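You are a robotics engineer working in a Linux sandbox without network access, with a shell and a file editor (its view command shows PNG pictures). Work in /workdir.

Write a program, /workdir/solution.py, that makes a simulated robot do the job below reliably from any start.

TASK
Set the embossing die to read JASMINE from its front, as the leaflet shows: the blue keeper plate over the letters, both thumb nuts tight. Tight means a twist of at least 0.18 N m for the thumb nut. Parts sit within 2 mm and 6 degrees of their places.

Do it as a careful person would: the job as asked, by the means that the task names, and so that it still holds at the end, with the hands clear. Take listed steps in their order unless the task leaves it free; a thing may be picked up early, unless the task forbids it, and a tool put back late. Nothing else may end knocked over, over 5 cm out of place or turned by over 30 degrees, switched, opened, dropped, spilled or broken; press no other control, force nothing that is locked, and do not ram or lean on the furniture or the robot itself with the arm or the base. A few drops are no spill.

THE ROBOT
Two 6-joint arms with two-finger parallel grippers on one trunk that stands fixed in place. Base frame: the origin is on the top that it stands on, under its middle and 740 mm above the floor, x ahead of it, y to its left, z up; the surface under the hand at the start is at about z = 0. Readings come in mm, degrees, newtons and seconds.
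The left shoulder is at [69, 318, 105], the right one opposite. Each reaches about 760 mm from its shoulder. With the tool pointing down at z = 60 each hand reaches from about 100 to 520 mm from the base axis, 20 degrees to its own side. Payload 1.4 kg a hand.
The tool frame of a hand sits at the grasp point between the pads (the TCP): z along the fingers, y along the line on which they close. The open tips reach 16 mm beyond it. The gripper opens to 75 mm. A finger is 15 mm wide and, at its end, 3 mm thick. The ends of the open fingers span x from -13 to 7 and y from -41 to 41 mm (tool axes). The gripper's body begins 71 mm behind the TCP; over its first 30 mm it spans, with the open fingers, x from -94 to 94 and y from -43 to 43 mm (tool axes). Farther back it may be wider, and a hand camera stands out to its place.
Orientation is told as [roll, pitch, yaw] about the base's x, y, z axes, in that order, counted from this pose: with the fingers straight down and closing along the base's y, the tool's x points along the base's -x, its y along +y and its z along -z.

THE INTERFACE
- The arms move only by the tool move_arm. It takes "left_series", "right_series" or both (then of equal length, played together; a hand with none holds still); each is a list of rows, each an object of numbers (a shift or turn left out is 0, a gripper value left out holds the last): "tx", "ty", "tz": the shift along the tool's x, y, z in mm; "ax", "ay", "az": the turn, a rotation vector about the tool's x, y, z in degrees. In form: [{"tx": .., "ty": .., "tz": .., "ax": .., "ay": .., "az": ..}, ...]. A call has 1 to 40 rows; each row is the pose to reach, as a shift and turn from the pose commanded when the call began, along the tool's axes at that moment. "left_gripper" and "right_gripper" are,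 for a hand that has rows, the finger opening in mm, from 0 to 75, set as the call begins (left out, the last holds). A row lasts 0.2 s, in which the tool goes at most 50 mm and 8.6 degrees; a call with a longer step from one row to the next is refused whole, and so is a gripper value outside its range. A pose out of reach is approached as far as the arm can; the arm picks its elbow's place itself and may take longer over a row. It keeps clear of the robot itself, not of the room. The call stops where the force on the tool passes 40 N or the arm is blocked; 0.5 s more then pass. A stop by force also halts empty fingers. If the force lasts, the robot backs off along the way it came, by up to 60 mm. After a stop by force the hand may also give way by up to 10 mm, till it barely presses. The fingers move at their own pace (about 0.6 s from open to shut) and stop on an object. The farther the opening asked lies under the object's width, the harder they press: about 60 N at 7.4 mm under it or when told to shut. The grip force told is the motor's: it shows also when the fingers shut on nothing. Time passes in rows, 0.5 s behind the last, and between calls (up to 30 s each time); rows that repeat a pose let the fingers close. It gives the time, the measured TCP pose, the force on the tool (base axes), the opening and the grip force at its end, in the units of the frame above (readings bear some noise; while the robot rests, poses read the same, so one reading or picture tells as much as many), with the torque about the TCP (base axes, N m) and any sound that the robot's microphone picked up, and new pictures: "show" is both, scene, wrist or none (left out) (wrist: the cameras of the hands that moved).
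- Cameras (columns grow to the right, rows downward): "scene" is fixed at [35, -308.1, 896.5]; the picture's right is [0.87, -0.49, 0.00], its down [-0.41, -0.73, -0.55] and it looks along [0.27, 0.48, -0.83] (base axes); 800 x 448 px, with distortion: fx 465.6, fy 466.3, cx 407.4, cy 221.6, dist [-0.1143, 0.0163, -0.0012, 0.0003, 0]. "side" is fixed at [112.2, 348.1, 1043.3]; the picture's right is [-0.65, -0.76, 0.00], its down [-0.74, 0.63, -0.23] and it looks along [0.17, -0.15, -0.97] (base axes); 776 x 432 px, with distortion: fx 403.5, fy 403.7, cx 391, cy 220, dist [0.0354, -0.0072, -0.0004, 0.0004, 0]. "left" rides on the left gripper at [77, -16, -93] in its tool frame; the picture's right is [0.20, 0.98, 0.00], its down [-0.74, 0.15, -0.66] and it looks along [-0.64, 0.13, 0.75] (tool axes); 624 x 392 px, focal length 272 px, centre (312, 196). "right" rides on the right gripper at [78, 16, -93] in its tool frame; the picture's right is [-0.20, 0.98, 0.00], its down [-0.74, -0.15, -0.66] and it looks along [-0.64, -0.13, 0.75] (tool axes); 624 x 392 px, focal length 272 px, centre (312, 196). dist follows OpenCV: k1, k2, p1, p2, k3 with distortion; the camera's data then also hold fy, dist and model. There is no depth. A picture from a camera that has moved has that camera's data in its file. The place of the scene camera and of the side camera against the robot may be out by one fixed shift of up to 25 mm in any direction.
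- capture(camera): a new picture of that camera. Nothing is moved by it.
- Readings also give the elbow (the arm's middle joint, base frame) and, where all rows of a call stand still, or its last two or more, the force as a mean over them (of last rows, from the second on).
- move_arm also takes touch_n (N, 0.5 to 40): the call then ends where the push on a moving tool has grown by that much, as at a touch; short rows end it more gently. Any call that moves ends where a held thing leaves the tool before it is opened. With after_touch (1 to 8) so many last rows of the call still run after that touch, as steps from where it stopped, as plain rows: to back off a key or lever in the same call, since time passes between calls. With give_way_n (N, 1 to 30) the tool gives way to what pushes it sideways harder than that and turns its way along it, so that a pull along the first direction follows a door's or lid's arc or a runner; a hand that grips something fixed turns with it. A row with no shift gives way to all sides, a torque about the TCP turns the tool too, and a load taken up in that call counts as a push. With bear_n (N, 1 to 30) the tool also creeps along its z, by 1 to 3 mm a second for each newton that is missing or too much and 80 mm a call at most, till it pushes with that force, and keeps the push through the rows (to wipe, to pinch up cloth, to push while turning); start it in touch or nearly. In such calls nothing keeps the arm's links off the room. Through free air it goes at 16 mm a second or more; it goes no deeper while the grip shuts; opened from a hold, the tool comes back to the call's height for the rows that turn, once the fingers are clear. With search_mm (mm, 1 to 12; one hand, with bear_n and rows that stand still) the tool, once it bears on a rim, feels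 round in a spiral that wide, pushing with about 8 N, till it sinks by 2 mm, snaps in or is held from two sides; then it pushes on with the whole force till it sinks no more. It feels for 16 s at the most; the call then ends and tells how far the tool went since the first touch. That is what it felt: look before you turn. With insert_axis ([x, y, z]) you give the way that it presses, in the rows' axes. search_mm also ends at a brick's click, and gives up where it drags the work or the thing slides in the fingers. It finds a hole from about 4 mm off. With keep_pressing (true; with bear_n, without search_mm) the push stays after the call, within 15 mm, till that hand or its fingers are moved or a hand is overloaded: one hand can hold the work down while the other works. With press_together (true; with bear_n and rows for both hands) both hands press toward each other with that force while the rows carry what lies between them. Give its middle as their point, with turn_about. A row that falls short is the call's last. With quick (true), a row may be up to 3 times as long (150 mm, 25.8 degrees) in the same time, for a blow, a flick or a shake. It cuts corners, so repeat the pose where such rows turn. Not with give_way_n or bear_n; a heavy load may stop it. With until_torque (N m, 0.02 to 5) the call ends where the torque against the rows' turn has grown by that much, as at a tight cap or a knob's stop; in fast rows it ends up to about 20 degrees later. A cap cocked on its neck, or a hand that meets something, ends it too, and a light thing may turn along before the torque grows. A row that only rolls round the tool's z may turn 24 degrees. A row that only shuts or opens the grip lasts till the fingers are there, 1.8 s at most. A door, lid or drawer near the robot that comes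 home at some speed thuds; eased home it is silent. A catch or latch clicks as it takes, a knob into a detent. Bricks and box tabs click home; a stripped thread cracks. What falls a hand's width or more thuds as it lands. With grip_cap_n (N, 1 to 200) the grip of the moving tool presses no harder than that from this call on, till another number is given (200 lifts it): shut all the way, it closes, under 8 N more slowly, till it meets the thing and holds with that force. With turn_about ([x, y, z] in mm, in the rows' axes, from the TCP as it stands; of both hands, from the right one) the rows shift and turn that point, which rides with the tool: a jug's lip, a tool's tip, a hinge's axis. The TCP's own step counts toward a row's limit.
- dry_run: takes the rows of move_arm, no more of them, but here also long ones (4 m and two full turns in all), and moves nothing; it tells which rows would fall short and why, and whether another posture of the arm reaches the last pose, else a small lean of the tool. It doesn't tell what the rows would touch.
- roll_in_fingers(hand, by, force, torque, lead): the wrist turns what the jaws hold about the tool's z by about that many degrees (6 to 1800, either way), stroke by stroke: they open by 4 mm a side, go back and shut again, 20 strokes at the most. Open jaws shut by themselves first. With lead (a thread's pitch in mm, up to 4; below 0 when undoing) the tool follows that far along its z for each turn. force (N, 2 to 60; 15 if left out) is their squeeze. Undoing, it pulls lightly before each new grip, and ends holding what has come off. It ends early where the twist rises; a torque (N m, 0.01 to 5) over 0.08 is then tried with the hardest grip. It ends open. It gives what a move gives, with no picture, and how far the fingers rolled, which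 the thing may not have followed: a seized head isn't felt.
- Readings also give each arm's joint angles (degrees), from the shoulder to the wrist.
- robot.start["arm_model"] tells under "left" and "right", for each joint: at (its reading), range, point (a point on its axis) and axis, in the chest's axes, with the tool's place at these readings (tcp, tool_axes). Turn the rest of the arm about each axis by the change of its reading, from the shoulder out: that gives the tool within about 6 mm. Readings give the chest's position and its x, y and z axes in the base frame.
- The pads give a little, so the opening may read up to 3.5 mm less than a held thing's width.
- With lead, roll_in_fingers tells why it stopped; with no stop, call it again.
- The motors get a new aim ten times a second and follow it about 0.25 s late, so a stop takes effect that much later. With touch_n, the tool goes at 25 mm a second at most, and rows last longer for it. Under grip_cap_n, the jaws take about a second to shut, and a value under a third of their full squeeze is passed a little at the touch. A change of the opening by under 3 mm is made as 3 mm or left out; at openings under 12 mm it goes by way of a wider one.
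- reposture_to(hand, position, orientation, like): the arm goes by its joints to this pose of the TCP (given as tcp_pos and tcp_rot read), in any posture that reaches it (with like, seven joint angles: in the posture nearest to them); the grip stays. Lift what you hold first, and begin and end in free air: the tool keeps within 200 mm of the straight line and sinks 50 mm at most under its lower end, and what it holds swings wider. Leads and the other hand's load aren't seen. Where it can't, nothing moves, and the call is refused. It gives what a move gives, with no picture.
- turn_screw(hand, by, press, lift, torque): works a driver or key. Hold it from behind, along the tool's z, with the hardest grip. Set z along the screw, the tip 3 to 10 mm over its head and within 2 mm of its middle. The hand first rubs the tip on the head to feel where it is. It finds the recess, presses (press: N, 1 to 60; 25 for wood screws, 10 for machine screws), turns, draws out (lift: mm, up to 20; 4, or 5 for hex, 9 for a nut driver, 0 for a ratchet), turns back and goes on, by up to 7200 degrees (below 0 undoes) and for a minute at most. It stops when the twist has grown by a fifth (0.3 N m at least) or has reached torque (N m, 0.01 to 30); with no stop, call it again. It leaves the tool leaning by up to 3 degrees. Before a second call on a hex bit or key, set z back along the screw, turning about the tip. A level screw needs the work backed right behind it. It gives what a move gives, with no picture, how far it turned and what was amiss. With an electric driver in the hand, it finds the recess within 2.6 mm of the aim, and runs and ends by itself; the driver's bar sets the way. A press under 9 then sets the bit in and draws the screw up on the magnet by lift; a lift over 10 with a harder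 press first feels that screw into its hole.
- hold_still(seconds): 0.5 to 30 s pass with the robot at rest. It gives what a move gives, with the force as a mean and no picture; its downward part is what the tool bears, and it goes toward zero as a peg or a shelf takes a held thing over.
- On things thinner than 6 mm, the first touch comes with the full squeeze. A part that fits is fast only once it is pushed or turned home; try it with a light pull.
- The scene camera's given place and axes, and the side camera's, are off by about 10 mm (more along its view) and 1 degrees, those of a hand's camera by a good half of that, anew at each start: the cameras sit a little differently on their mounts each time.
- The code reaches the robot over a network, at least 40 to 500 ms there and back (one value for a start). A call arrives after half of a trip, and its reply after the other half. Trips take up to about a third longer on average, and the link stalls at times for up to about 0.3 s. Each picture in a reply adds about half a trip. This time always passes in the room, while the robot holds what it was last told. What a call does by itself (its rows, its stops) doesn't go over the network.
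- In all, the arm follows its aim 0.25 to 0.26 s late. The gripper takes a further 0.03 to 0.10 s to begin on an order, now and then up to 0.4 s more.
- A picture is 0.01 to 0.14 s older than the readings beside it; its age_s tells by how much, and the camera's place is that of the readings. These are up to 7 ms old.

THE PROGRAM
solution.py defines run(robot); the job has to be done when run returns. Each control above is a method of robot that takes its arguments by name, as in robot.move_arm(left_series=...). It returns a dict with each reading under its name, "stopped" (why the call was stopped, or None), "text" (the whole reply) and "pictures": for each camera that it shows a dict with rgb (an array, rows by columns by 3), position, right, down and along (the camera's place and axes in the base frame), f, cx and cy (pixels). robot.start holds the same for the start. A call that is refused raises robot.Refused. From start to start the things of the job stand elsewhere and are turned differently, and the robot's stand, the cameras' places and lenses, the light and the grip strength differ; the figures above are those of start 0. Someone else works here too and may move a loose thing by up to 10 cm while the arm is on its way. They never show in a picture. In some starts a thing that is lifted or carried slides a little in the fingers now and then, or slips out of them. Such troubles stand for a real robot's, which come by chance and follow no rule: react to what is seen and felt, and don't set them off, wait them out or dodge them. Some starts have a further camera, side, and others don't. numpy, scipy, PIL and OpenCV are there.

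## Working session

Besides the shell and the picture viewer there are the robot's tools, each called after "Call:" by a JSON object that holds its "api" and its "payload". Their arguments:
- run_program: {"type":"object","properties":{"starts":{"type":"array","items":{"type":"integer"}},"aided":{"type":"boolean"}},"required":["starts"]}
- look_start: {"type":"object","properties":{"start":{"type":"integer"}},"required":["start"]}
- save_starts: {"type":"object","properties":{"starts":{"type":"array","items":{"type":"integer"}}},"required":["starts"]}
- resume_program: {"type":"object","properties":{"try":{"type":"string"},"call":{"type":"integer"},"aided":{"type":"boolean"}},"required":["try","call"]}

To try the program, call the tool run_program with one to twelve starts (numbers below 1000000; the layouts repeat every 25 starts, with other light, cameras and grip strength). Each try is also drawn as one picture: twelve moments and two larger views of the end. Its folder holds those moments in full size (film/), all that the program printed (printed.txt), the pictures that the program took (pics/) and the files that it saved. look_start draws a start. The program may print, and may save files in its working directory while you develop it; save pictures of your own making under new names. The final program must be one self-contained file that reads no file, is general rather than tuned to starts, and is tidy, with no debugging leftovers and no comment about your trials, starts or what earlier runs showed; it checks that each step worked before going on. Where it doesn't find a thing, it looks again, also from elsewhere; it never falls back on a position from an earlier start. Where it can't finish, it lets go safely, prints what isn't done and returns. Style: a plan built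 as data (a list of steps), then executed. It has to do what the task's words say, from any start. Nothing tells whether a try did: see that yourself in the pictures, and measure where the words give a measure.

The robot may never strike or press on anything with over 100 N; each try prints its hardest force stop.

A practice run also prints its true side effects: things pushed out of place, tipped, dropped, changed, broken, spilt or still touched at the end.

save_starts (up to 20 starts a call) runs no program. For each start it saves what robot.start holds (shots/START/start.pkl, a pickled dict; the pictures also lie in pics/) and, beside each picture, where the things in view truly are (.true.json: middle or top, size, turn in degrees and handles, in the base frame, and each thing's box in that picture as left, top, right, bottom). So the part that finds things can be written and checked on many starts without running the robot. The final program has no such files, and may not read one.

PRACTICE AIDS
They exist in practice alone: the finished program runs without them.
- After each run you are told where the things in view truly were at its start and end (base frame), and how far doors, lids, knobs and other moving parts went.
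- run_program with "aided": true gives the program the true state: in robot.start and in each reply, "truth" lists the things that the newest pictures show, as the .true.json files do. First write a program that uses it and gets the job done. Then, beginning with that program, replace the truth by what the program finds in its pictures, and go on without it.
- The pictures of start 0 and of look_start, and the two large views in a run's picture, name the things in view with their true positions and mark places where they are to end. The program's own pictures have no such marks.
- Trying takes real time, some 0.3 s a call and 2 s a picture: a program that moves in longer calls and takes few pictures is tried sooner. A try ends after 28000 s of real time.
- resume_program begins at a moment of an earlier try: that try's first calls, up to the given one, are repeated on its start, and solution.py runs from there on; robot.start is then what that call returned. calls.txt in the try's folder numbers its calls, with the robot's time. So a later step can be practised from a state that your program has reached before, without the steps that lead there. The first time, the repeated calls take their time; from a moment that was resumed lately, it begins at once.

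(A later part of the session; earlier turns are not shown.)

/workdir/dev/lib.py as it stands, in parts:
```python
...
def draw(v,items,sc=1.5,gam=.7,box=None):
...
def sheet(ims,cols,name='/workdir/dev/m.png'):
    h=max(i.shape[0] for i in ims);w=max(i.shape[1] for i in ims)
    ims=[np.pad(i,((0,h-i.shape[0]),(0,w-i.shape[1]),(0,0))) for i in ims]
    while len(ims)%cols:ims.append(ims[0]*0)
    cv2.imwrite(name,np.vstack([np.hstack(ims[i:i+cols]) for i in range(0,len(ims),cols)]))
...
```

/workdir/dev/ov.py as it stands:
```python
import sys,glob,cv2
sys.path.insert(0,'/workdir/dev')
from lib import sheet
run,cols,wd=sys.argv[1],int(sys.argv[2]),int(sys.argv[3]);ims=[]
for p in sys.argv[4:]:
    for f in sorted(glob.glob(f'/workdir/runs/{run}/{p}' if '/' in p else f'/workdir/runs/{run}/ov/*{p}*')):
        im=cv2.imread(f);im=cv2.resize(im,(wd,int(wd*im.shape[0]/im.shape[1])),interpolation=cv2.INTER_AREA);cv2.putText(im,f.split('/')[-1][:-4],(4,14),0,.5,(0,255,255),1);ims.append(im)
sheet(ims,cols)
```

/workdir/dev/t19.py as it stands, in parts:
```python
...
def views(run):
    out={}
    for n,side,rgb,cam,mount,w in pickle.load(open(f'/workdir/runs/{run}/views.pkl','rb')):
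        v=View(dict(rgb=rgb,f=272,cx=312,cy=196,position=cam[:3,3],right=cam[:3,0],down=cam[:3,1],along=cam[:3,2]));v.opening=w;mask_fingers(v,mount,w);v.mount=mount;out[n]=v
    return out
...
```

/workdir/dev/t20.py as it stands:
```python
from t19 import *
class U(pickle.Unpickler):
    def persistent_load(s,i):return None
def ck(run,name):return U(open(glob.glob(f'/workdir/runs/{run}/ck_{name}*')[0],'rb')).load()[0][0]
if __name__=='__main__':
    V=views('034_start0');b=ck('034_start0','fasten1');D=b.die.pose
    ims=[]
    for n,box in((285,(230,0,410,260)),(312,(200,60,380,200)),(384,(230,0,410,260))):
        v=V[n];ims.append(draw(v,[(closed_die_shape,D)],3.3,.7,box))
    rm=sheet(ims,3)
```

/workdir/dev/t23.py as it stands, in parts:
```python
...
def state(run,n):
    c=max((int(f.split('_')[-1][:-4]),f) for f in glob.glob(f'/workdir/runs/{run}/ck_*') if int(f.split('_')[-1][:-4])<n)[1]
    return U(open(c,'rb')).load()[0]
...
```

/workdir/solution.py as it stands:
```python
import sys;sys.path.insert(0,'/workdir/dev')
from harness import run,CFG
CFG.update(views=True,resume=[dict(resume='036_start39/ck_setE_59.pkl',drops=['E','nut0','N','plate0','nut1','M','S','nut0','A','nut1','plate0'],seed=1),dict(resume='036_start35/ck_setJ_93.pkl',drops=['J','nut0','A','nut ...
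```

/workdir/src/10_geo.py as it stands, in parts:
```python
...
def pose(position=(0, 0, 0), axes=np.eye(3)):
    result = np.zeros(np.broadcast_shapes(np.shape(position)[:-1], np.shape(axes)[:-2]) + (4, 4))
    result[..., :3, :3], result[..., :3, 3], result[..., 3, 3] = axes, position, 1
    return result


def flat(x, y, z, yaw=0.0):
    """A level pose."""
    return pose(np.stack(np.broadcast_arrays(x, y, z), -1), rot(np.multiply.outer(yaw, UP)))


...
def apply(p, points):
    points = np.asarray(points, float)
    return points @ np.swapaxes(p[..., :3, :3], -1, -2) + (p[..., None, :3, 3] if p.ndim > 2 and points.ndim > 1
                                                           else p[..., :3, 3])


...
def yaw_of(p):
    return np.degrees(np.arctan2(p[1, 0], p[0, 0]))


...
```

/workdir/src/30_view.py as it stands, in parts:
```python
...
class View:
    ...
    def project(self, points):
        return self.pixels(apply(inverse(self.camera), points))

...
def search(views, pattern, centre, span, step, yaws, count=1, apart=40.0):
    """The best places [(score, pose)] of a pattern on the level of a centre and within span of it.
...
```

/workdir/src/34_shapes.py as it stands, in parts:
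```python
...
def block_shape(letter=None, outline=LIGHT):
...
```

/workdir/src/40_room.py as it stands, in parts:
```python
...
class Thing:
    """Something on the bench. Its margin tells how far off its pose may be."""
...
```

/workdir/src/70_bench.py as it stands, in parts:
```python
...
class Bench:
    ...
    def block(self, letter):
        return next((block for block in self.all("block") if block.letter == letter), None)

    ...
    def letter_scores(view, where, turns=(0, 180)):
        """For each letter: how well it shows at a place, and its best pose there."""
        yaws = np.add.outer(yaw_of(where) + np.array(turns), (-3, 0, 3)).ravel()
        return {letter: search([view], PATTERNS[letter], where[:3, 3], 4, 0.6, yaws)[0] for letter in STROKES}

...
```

```bash
cd /workdir; grep "again\|\] play 2 0\|spot l letter N" runs/042_start39/out.txt | cut -c1-130 | head -42; grep -A12 "set the letter N" runs/036_start39/out.txt | cut -c1-150 | head -16; rm -f dev/m.png; python3 dev/ov.py 042_start39 3 620 0078_again 0089_again 0174_again 0175_again 0176_again 0184_again 0185_again 0186_again 0271_again 0272_again 0273_again 0282_again 0283_again 0284_again 0106_again
```

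```text
[63|140s] again [ 0.18 -0.74  0.38  0.15 -0.03 -0.05] 0.69 92
[64|141s] play 2 0 None w 17.3 52.6 [-0.04  0.08  0.01] [ 1.3  1.6 -0.2] 
[69|150s] play 2 0 None w 0.0 41.1 [-0.01 -0.08  0.06] [-0.7 -0.4 -1.6] 
[77|169s] again NONE 0.32 31
[88|192s] again NONE 0.31 30
[101|218s] again [-0.22 -1.27  1.55  0.22  0.06 -0.04] 0.74 73
[103|220s] again [ 0.88 -0.7   0.42  0.23 -0.03 -0.09] 0.77 75
[104|221s] play 2 0 None w 23.2 52.9 [ 0.   -0.01 -0.02] [ 0.3  0.8 -0.4] 
[118|253s] again [ 0.05  0.09  1.35 -0.07  0.08 -0.  ] 0.87 68
[122|261s] again [-0.26 -0.17 -0.02 -0.2   0.08 -0.  ] 0.87 68
[123|262s] play 2 0 None w 27.6 52.8 [-0.02  0.04  0.03] [-1.5  1.2 -0.8] 
[128|271s] play 2 0 None w 0.0 38.2 [-0.03 -0.01  0.01] [ 0.1 -0.6 -0.9] 
[144|307s] again [ 0.37  0.5  -0.82 -0.03 -0.04 -0.  ] 0.78 62
[145|308s] play 2 0 None w 27.7 53.2 [-0.02  0.02  0.01] [0.7 0.3 0.4] 
[160|348s] again [0.08 0.66 1.98 0.15 0.21 0.  ] 0.54 38
[161|349s] play 2 0 None w 27.6 52.7 [-0.02 -0.07  0.03] [-0.4  0.5  0.9] 
[172|378s] spot l letter N 20 NONE None [397. 650.   4.] -87 ([393.0, 651.0, 19.0], -85.0, 0)
[174|381s] spot l letter N 20 NONE None [397. 650.   4.] -87 ([393.0, 651.0, 19.0], -85.0, 0)
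[182|396s] spot l letter N 20 NONE None [396. 649.   4.] -87 ([393.0, 651.0, 19.0], -85.0, 0)
[184|398s] spot l letter N 20 NONE None [396. 649.   4.] -87 ([393.0, 651.0, 19.0], -85.0, 0)
[192|413s] spot l letter N 20 NONE None [396. 649.   4.] -87 ([393.0, 651.0, 19.0], -85.0, 0)
[194|415s] spot l letter N 20 NONE None [396. 649.   4.] -87 ([393.0, 651.0, 19.0], -85.0, 0)
[202|430s] spot l letter N 20 NONE None [396. 649.   4.] -87 ([393.0, 651.0, 19.0], -85.0, 0)
[204|432s] spot l letter N 20 NONE None [396. 649.   4.] -87 ([393.0, 651.0, 19.0], -85.0, 0)
[214|447s] play 2 0 None w 0.0 40.9 [ 0.    0.   -0.01] [-1.2  0.  -0.2] 
[219|459s] again [ 0.72 -0.78  0.68 -0.17  0.28  0.17] 0.81 259
[220|460s] play 2 0 None w 47.2 53.0 [-0.04 -0.02  0.  ] [ 0.  -0.7 -0.4] 
[225|468s] play 2 0 None w 0.0 37.2 [0.01 0.01 0.03] [-3.   2.  -1.4] 
[240|514s] again [ 0.93 -1.07  0.76  0.09  0.04  0.13] 0.80 256
[242|516s] again [ 0.06 -0.31 -1.64 -0.04  0.04  0.05] 0.80 254
[243|518s] play 2 0 None w 47.1 52.3 [-0.01 -0.01  0.02] [0.1 0.2 2.2] 
[256|551s] again [-0.08 -0.31  1.43 -0.05 -0.02  0.  ] 0.87 68
[257|553s] play 2 0 None w 28.1 53.7 [-0.04  0.03 -0.03] [-0.9  0.8 -0.2] 
[262|561s] play 2 0 None w 0.0 37.2 [-0.01 -0.05 -0.02] [-0.6 -0.4 -1.6] 
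[271|581s] again NONE 0.40 36
[282|608s] again NONE 0.26 24
[292|632s] again [ 0.53  0.75  1.42 -0.17  0.35 -0.  ] 0.47 41
[293|634s] play 2 0 None w 28.1 53.4 [ 0.01  0.   -0.02] [ 0.3 -0.1  0.1] 
[308|671s] again [-0.94 -0.76 -0.09 -0.07  0.12  0.  ] 0.52 46
[309|672s] play 2 0 None w 27.4 53.3 [ 0.01 -0.01  0.  ] [ 1.  -1.3  1.8] 
[324|705s] again [-0.1   0.26  1.59  0.09 -0.14 -0.06] 0.67 78
[325|706s] play 2 0 None w 17.3 53.3 [ 0.03 -0.03  0.01] [-1.8 -1.   0.1] 
[79|175s] ===== set the letter N
[79|175s] move letter N left cost 3.0 tilt 16 final
[81|180s] spot l letter N 20 NONE None [397. 650.   4.] -87 ([393.0, 651.0, 19.0], -85.0, 0)
[83|182s] spot l letter N 20 NONE None [397. 650.   4.] -87 ([393.0, 651.0, 19.0], -85.0, 0)
[85|185s] spot l tray 130 [0. 0. 0. 0. 0. 0.] None [440. 560.   0.] 96 ([429.0, 558.0, 7.0], -85.0, 0)
[89|193s] tray [('J', 415, 457, -87, 0), ('A', 410, 505, -84, 0), ('S', 471, 462, -81, 0), ('M', 458, 605, -87, 0), ('I', 467, 510, -87, 0), ('N', 397
[89|193s] move letter N left cost 3.0 tilt 16 final
[91|198s] spot l letter N 20 NONE None [397. 648.   4.] -87 ([393.0, 651.0, 19.0], -85.0, 0)
[93|200s] spot l letter N 20 NONE None [397. 648.   4.] -87 ([393.0, 651.0, 19.0], -85.0, 0)
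[95|203s] spot l tray 130 [0. 0. 0. 0. 0. 0.] None [440. 560.   0.] 96 ([429.0, 558.0, 7.0], -85.0, 0)
[99|211s] tray [('J', 415, 457, -87, 0), ('A', 410, 504, -84, 0), ('S', 471, 462, -81, 0), ('M', 458, 605, -87, 0), ('I', 467, 510, -87, 0), ('N', 397
[99|211s] move letter N left cost 3.0 tilt 16 final
[101|215s] spot l letter N 20 NONE None [397. 649.   4.] -87 ([393.0, 651.0, 19.0], -85.0, 0)
--
[117|248s] done: set the letter N
[117|248s] ===== set the letter I
```

View /workdir/dev/m.png

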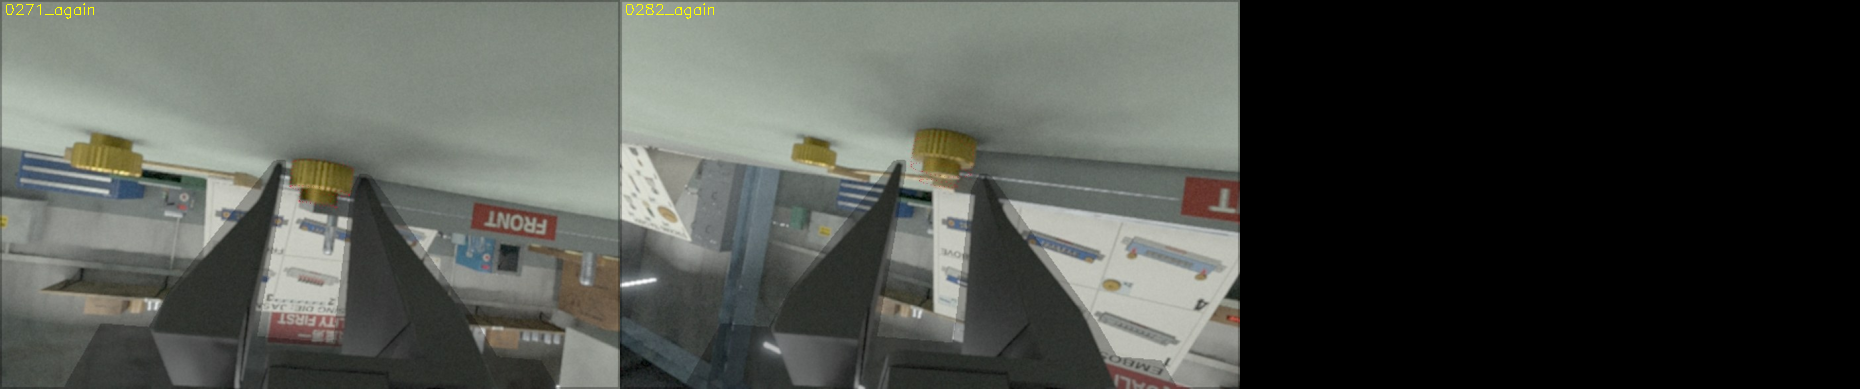

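```bash
cd /workdir/dev; cat > t40.py <<'E'
from t23 import *
import lib
lib.Thing.fallen=False
ims=[]
for run,n in(('042_start39',172),('042_start39',174),('036_start39',103),('041_start35',289)):
    v=views(run)[n];b,step=state(run,n+1);th=b.block('N')
    if '041' in run:th.pose=flat(154,-127,0,-60)
    yaws=yaw_of(th.pose)+np.arange(-9,10,3)
    for z in(-6,-2,2,6):
        sc,w=search([v],PATTERNS['N'],np.r_[th.pose[:2,3],z],20,.7,yaws)[0]
        S=b.letter_scores(v,w,(0,90,180,270));L=sorted(S,key=lambda l:-S[l][0])[:3]
        print(run,n,z,round(sc,2),gap(th.pose,w)[[0,1,5]],[(l,round(S[l][0],2)) for l in L])
    u=v.project(apply(th.pose,(0,0,20))).astype(int);box=(u[0]-50,max(0,u[1]-50),u[0]+50,max(0,u[1]-50)+100)
    ims.append(draw(v,[(block_shape('N'),th.pose)],4,.6,box))
    ims.append(cv2.resize((255*np.dstack([v.map('ink')]*3)[box[1]:box[3],box[0]:box[2]]).astype(np.uint8),None,fx=4,fy=4))
sheet(ims,4)
E
rm -f m.png; python3 t40.py
```

```text
042_start39 172 -6 0.48 [-4.2 14.  -6. ] [('L', 0.58), ('T', 0.57), ('M', 0.56)]
042_start39 172 -2 0.51 [ 0.  11.9  0. ] [('M', 0.58), ('L', 0.55), ('I', 0.54)]
042_start39 172 2 0.55 [0.7 7.7 0. ] [('M', 0.59), ('N', 0.57), ('L', 0.55)]
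042_start39 172 6 0.59 [1.4 3.5 0. ] [('M', 0.63), ('N', 0.6), ('L', 0.55)]
042_start39 174 -6 0.53 [-0.7 14.   0. ] [('M', 0.59), ('L', 0.57), ('T', 0.56)]
042_start39 174 -2 0.56 [ 0.  10.5  0. ] [('M', 0.61), ('N', 0.58), ('L', 0.56)]
042_start39 174 2 0.6 [0.7 7.  0. ] [('M', 0.63), ('N', 0.61), ('L', 0.56)]
042_start39 174 6 0.62 [1.4 3.5 0. ] [('M', 0.67), ('N', 0.65), ('L', 0.56)]
036_start39 103 -6 0.57 [ 0.7 11.2 -6. ] [('M', 0.63), ('L', 0.6), ('N', 0.59)]
036_start39 103 -2 0.59 [0.7 7.7 0. ] [('M', 0.63), ('N', 0.62), ('T', 0.57)]
036_start39 103 2 0.62 [1.4 4.2 0. ] [('M', 0.66), ('N', 0.65), ('T', 0.56)]
036_start39 103 6 0.67 [1.4 0.7 0. ] [('N', 0.7), ('M', 0.69), ('J', 0.57)]
041_start35 289 -6 0.56 [ 10.5 -17.5  -6. ] [('M', 0.64), ('L', 0.58), ('I', 0.58)]
041_start35 289 -2 0.62 [  7.7 -12.6  -3. ] [('M', 0.66), ('N', 0.62), ('I', 0.57)]
041_start35 289 2 0.68 [ 4.9 -7.7  0. ] [('M', 0.71), ('N', 0.69), ('A', 0.56)]
041_start35 289 6 0.74 [ 2.1 -2.8  0. ] [('M', 0.74), ('N', 0.74), ('A', 0.56)]
```

View /workdir/dev/m.png

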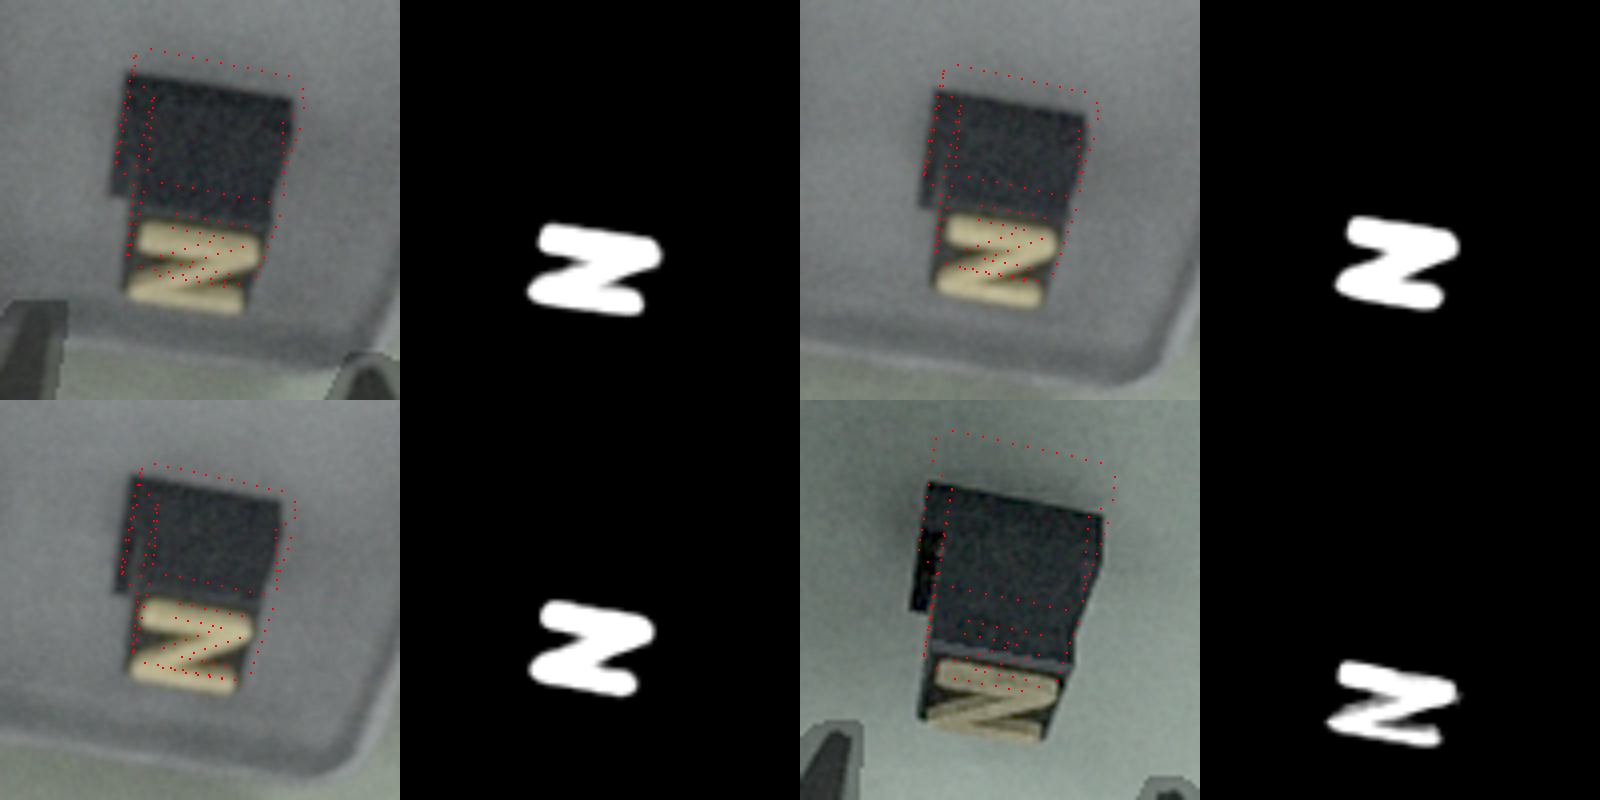

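```bash
cd /workdir; ls; wc -l src/*; cat build.sh
```

```text
build.sh
dev
pics
runs
shots
solution.py
src
start0
     7 src/00_head.py
    92 src/10_geo.py
    44 src/20_arm.py
   119 src/30_view.py
   141 src/32_edges.py
   160 src/34_shapes.py
    35 src/35_patterns.py
    51 src/36_fingers.py
   121 src/40_room.py
   334 src/50_hand.py
   106 src/60_grasp.py
    93 src/65_fallen.py
   369 src/70_bench.py
   417 src/80_job.py
   149 src/90_plan.py
  2238 total
#!/bin/sh
# build.sh final -> self-contained solution.py ; build.sh dev "CFG args" -> harness
cd /workdir
if [ "$1" = final ]; then cat src/*.py > solution.py; else
printf "import sys;sys.path.insert(0,'/workdir/dev')\nfrom harness import run,CFG\nCFG.update(%s)\n" "${2:-views=True}" > solution.py; fi
```

```bash
cd /workdir; cat src/00_head* src/10_geo* src/20_arm* src/30_view*
```

```text
"""Sets the embossing die to read JASMINE, lays the keeper plate over the letters and tightens both thumb nuts.

The fixed cameras give rough places, and the hands' cameras the exact ones. The bolted-down die serves to learn how far
the arms' readings are off. The plan is a list of steps (SURVEY and assembly, at the end of the file); each step checks
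its own result and is tried again after a trouble.
"""

import contextlib
import copy
import functools
import itertools

import cv2
import numpy as np
from scipy.optimize import least_squares, linear_sum_assignment
from scipy.sparse.csgraph import dijkstra
from scipy.spatial.transform import Rotation

# ---------------------------------------------------------------- poses (mm, degrees, 4 x 4 matrices, also in stacks)

UP = np.array([0.0, 0.0, 1.0])
TOOL_DOWN = np.diag([-1.0, 1.0, -1.0])


def rot(vector):
    vector = np.radians(np.asarray(vector, float))
    angle = np.linalg.norm(vector, axis=-1)[..., None, None] + 1e-12
    cross = np.zeros(vector.shape + (3,))
    cross[..., [2, 0, 1], [1, 2, 0]], cross[..., [1, 2, 0], [2, 0, 1]] = vector, -vector
    return np.eye(3) + np.sin(angle) / angle * cross + (1 - np.cos(angle)) / angle ** 2 * cross @ cross


def rot_vector(matrix):
    matrix = matrix[..., :3, :3]
    return np.degrees(Rotation.from_matrix(matrix.reshape(-1, 3, 3)).as_rotvec()).reshape(matrix.shape[:-1])


def pose(position=(0, 0, 0), axes=np.eye(3)):
    result = np.zeros(np.broadcast_shapes(np.shape(position)[:-1], np.shape(axes)[:-2]) + (4, 4))
    result[..., :3, :3], result[..., :3, 3], result[..., 3, 3] = axes, position, 1
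    return result


def flat(x, y, z, yaw=0.0):
    """A level pose."""
    return pose(np.stack(np.broadcast_arrays(x, y, z), -1), rot(np.multiply.outer(yaw, UP)))


def inverse(p):
    return np.linalg.inv(p)


def apply(p, points):
    points = np.asarray(points, float)
    return points @ np.swapaxes(p[..., :3, :3], -1, -2) + (p[..., None, :3, 3] if p.ndim > 2 and points.ndim > 1
                                                           else p[..., :3, 3])


def shifted(p, shift):
    """The pose moved along the base's axes."""
    return pose(p[..., :3, 3] + np.asarray(shift, float), p[..., :3, :3])


def nudge(step):
    """The small pose for six numbers: a shift and a rotation vector."""
    return pose(step[..., :3], rot(step[..., 3:6]))


def gap(a, b):
    """Shift and turn, along the base's axes, that lead from pose a to pose b."""
    turn = rot_vector(b[..., :3, :3] @ np.swapaxes(a[..., :3, :3], -1, -2))
    return np.concatenate([b[..., :3, 3] - a[..., :3, 3], turn], -1)


def moved(p, step):
    """The pose after a shift and a turn about its own origin, both along the base's axes."""
    return pose(p[..., :3, 3] + step[..., :3], rot(step[..., 3:6]) @ p[..., :3, :3])


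def yaw_of(p):
    return np.degrees(np.arctan2(p[1, 0], p[0, 0]))


def lean_of(p):
    return np.degrees(np.arccos(np.clip(p[2, 2], -1, 1)))


def wrap(angle, period=360.0):
    return (angle + period / 2) % period - period / 2


def norm(vector):
    return float(np.linalg.norm(vector))


def grid(xs, ys, z):
    return np.array([(x, y, z) for x in xs for y in ys], float)


# ---------------------------------------------------------------- the arms' geometry

SIDES = {"left": 1, "right": -1}
JOINT_LIMITS = np.array([[-148, 173], [-88, 118], [2, 175], [-88, 88], [2, 178], [-118, 118]], float)
JOINT_ZEROS = np.array([0, 0, 90, 0, 90, 0.0])
FLANGE = pose((131, 0, -44), np.array([[0, 0, 1], [0, 1, 0], [-1, 0, 0]]))


def joint_layout(side):
    """Where each joint sits on the link before it, and its axis."""
    s = SIDES[side]
    return (np.array([(60, 300 * s, 105), (20, 0, 0), (0, 0, 264), (245, 0, 60), (74, 0, 0), (35.3, 0, 0)]),
            np.array([(0, 0, -s), (0, 1, 0), (0, 1, 0), (0, 1, 0), (0, 0, s), (-s, 0, 0)], float))


def link_poses(side, joints):
    """The poses of the six links and of the tool."""
    places, axes = joint_layout(side)
    steps = pose(places, rot(axes * (joints - JOINT_ZEROS)[..., None]))
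    links = list(itertools.accumulate(np.moveaxis(steps, -3, 0), np.matmul))
    return links + [links[-1] @ FLANGE]


def solve_joints(side, tool):
    """The joint angles, elbow up, for a pose of the tool; NaN where it is out of reach."""
    s, x, z = SIDES[side], tool[..., :3, 0], tool[..., :3, 2]
    wrist = tool[..., :3, 3] - 166.3 * z - 44 * x - joint_layout(side)[0][0]
    swing = np.arctan2(wrist[..., 1], wrist[..., 0])
    outward = np.stack([np.cos(swing), np.sin(swing), 0 * swing], -1)
    yaw = np.arcsin(np.clip((z * np.cross(UP, outward)).sum(-1), -1, 1))
    pitch = np.arctan2(-z[..., 2], (z * outward).sum(-1))
    out = np.hypot(wrist[..., 0], wrist[..., 1]) - 20 - 74 * np.cos(pitch)
    up = wrist[..., 2] + 74 * np.sin(pitch)
    upper, fore = 264.0, np.hypot(245, 60)
    cosine = (out ** 2 + up ** 2 - upper ** 2 - fore ** 2) / (2 * upper * fore)
    bend = np.arccos(np.where(np.abs(cosine) <= 1, cosine, np.nan))
    shoulder = np.arctan2(out, up) - np.arctan2(fore * np.sin(bend), upper + fore * np.cos(bend))
    elbow = bend + np.arctan2(60, 245)
    back = np.sin(pitch)[..., None] * outward + np.cos(pitch)[..., None] * UP
    roll = np.arctan2((x * np.cross(back, z)).sum(-1), -(x * back).sum(-1))
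    return np.degrees(np.stack([-s * swing, shoulder, elbow, pitch - shoulder - elbow + np.pi / 2,
                                np.pi / 2 + s * yaw, -s * roll], -1))


# ---------------------------------------------------------------- pictures

def ramp(values, low, high):
    return np.clip((values - low) / (high - low), 0, 1).astype(np.float32)


class View:
    """A picture with its camera, and maps that tell how much each pixel looks like each material.
    Its softened copy has glare as a fourth colour."""

    def __init__(self, picture, camera=None):
        self.rgb = np.asarray(picture["rgb"], np.float32)
        self.focal = np.array([picture["f"], picture.get("fy", picture["f"])], float)
        self.centre = np.array([picture["cx"], picture["cy"]], float) - 0.5
        self.dist = np.resize(np.r_[np.ravel(picture.get("dist", [])), np.zeros(5)], 5)
        told = pose(picture["position"], np.array([picture[k] for k in ("right", "down", "along")]).T)
        self.camera = told if camera is None else camera
        self.clear = np.ones(self.rgb.shape[:2], np.float32)
        self.soft = cv2.GaussianBlur(np.dstack([self.rgb, 100 * ramp(self.rgb[..., 0], 232, 255)]), (0, 0), 0.7)
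        self.maps = {}

    def pixels(self, points):
        """Pixels of points that are given in the camera's own axes."""
        depth = np.maximum(points[..., 2], 1e-3)
        x, y = points[..., 0] / depth, points[..., 1] / depth
        if self.dist.any():
            k1, k2, p1, p2, k3 = self.dist
            r = np.minimum(x * x + y * y, 2.0)
            gain = 1 + r * (k1 + r * (k2 + r * k3))
            x, y = x * gain + 2 * p1 * x * y + p2 * (r + 2 * x * x), y * gain + p1 * (r + 2 * y * y) + 2 * p2 * x * y
        return np.clip(np.stack([x, y], -1) * self.focal + self.centre, -1e4, 1e4)

    def project(self, points):
        return self.pixels(apply(inverse(self.camera), points))

    def strike(self, pixels):
        """Leave out the part of the picture that these pixels span."""
        cv2.fillConvexPoly(self.clear, cv2.convexHull(np.rint(pixels).astype(np.int32)), 0)
        self.maps = {}

    @staticmethod
    def sample(image, pixels):
        pixels = np.asarray(pixels, np.float32)
        table = pixels if pixels.ndim == 3 else pixels.reshape(1, -1, 2)
        values = cv2.remap(image, table, None, cv2.INTER_LINEAR)
        return values if pixels.ndim == 3 else values[0]

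    def looks(self, material, points):
        return self.sample(self.map(material), self.project(points))

    def map(self, material):
        if not self.maps:
            self.sort_colours()
        return self.clear if material == "clear" else self.maps[material]

    def sort_colours(self):
        """Colours count against that of the green top, which cancels the camera's cast."""
        log = cv2.GaussianBlur(np.log(self.soft + 10), (0, 0), 0.6)
        red, blue, light = log[..., 0] - log[..., 1], log[..., 2] - log[..., 1], log[..., 1]
        green = -(red + blue) / 2
        lit = (light > np.percentile(light, 35)) & (np.abs(red - blue) < 0.25) & (green < 0.2)
        top = lit & (green > np.percentile(green[lit], 90) - 0.035)
        red, blue, light = red - np.median(red[top]), blue - np.median(blue[top]), light - np.median(light[top])
        table = 1 - ramp(np.hypot(red, blue), 0.045, 0.11)
        yellow = ramp(red - blue, 0.06, 0.2) * ramp(light, -1.8, -1.3)
        brightest = cv2.dilate(np.where(yellow > 0.5, np.minimum(light, -0.1), -2).astype(np.float32), np.ones((9, 9)))
        glare = self.soft[..., 3] / 100 * ramp(light, 0.05, 0.15)
        plain = (1 - table) * (1 - ramp(np.hypot(red - 0.09, blue - 0.12), 0.14, 0.25))
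        maps = {"table": table,
                "grey": plain * ramp(blue - red, -0.04, 0.0) * ramp(light, -1.25, -0.85),
                "paper": plain * ramp(red - blue, -0.03, 0.02) * ramp(light, -0.6, -0.25) - 0.35,
                "blue": ramp(blue - red, 0.35, 0.7),
                "brass": np.maximum(glare, ramp(-blue, 0.3, 0.6) * ramp(-red - 0.45 * blue, -0.25, -0.1) * ramp(red, 0, 0.1)),
                "red": ramp(red + np.minimum(blue, 0), 0.2, 0.45),
                "dark": 1 - ramp(light, -1.15, -0.6),
                "ink": yellow * ramp(light - brightest, -0.7, -0.2)}
        self.maps = {name: (values * self.clear).astype(np.float32) for name, values in maps.items()}


def search(views, pattern, centre, span, step, yaws, count=1, apart=40.0):
    """The best places [(score, pose)] of a pattern on the level of a centre and within span of it.
    A pattern is a list of (material, weight, points at one height)."""
    reach = int(max(np.linalg.norm(points[:, :2], axis=1).max() for _, _, points in pattern) / step) + 2
    half = np.ceil(np.broadcast_to(span, 2) / step).astype(int)
    xs, ys = (centre[k] + step * np.arange(-half[k] - reach, half[k] + reach + 1) for k in (0, 1))
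    cells = np.stack(np.meshgrid(xs, ys, centre[2:], indexing="ij"), -1)[:, :, 0]
    layers = [sum(view.looks(material, cells + points[0, 2] * UP) for view in views) for material, _, points in pattern]
    best = np.full(tuple(2 * half + 1), -np.inf)
    best_yaw = np.zeros_like(best)
    for yaw in yaws:
        score = 0
        for layer, (_, weight, points) in zip(layers, pattern):
            kernel = np.zeros((2 * reach + 1,) * 2, np.float32)
            at = np.rint(points @ rot((0, 0, yaw)).T / step).astype(int) + reach
            np.add.at(kernel, (at[:, 0], at[:, 1]), weight / len(points))
            score = score + cv2.matchTemplate(layer, kernel, cv2.TM_CCORR)
        best_yaw[score > best] = yaw
        best = np.maximum(best, score)
    xs, ys = xs[reach:-reach], ys[reach:-reach]
    found = []
    for _ in range(count):
        i, j = np.unravel_index(np.argmax(best), best.shape)
        found.append((float(best[i, j]), flat(xs[i], ys[j], centre[2], best_yaw[i, j])))
        best[np.hypot(xs[:, None] - xs[i], ys[None] - ys[j]) < apart] = -np.inf
    return found


def patch(half_x, half_y, z, hole=(0, 0), step=3.0):
    """Points that fill a level rectangle, but for one in its middle."""
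    points = grid(*(np.linspace(-h, h, int(2 * h / step) + 1) if h else [0] for h in (half_x, half_y)), z)
    return points[(np.abs(points[:, 0]) >= hole[0]) | (np.abs(points[:, 1]) >= hole[1])]


def ring(inner, outer, z):
    points = patch(outer, outer, z, step=1.5)
    radius = np.linalg.norm(points[:, :2], axis=1)
    return points[(radius >= inner) & (radius <= outer)]
```

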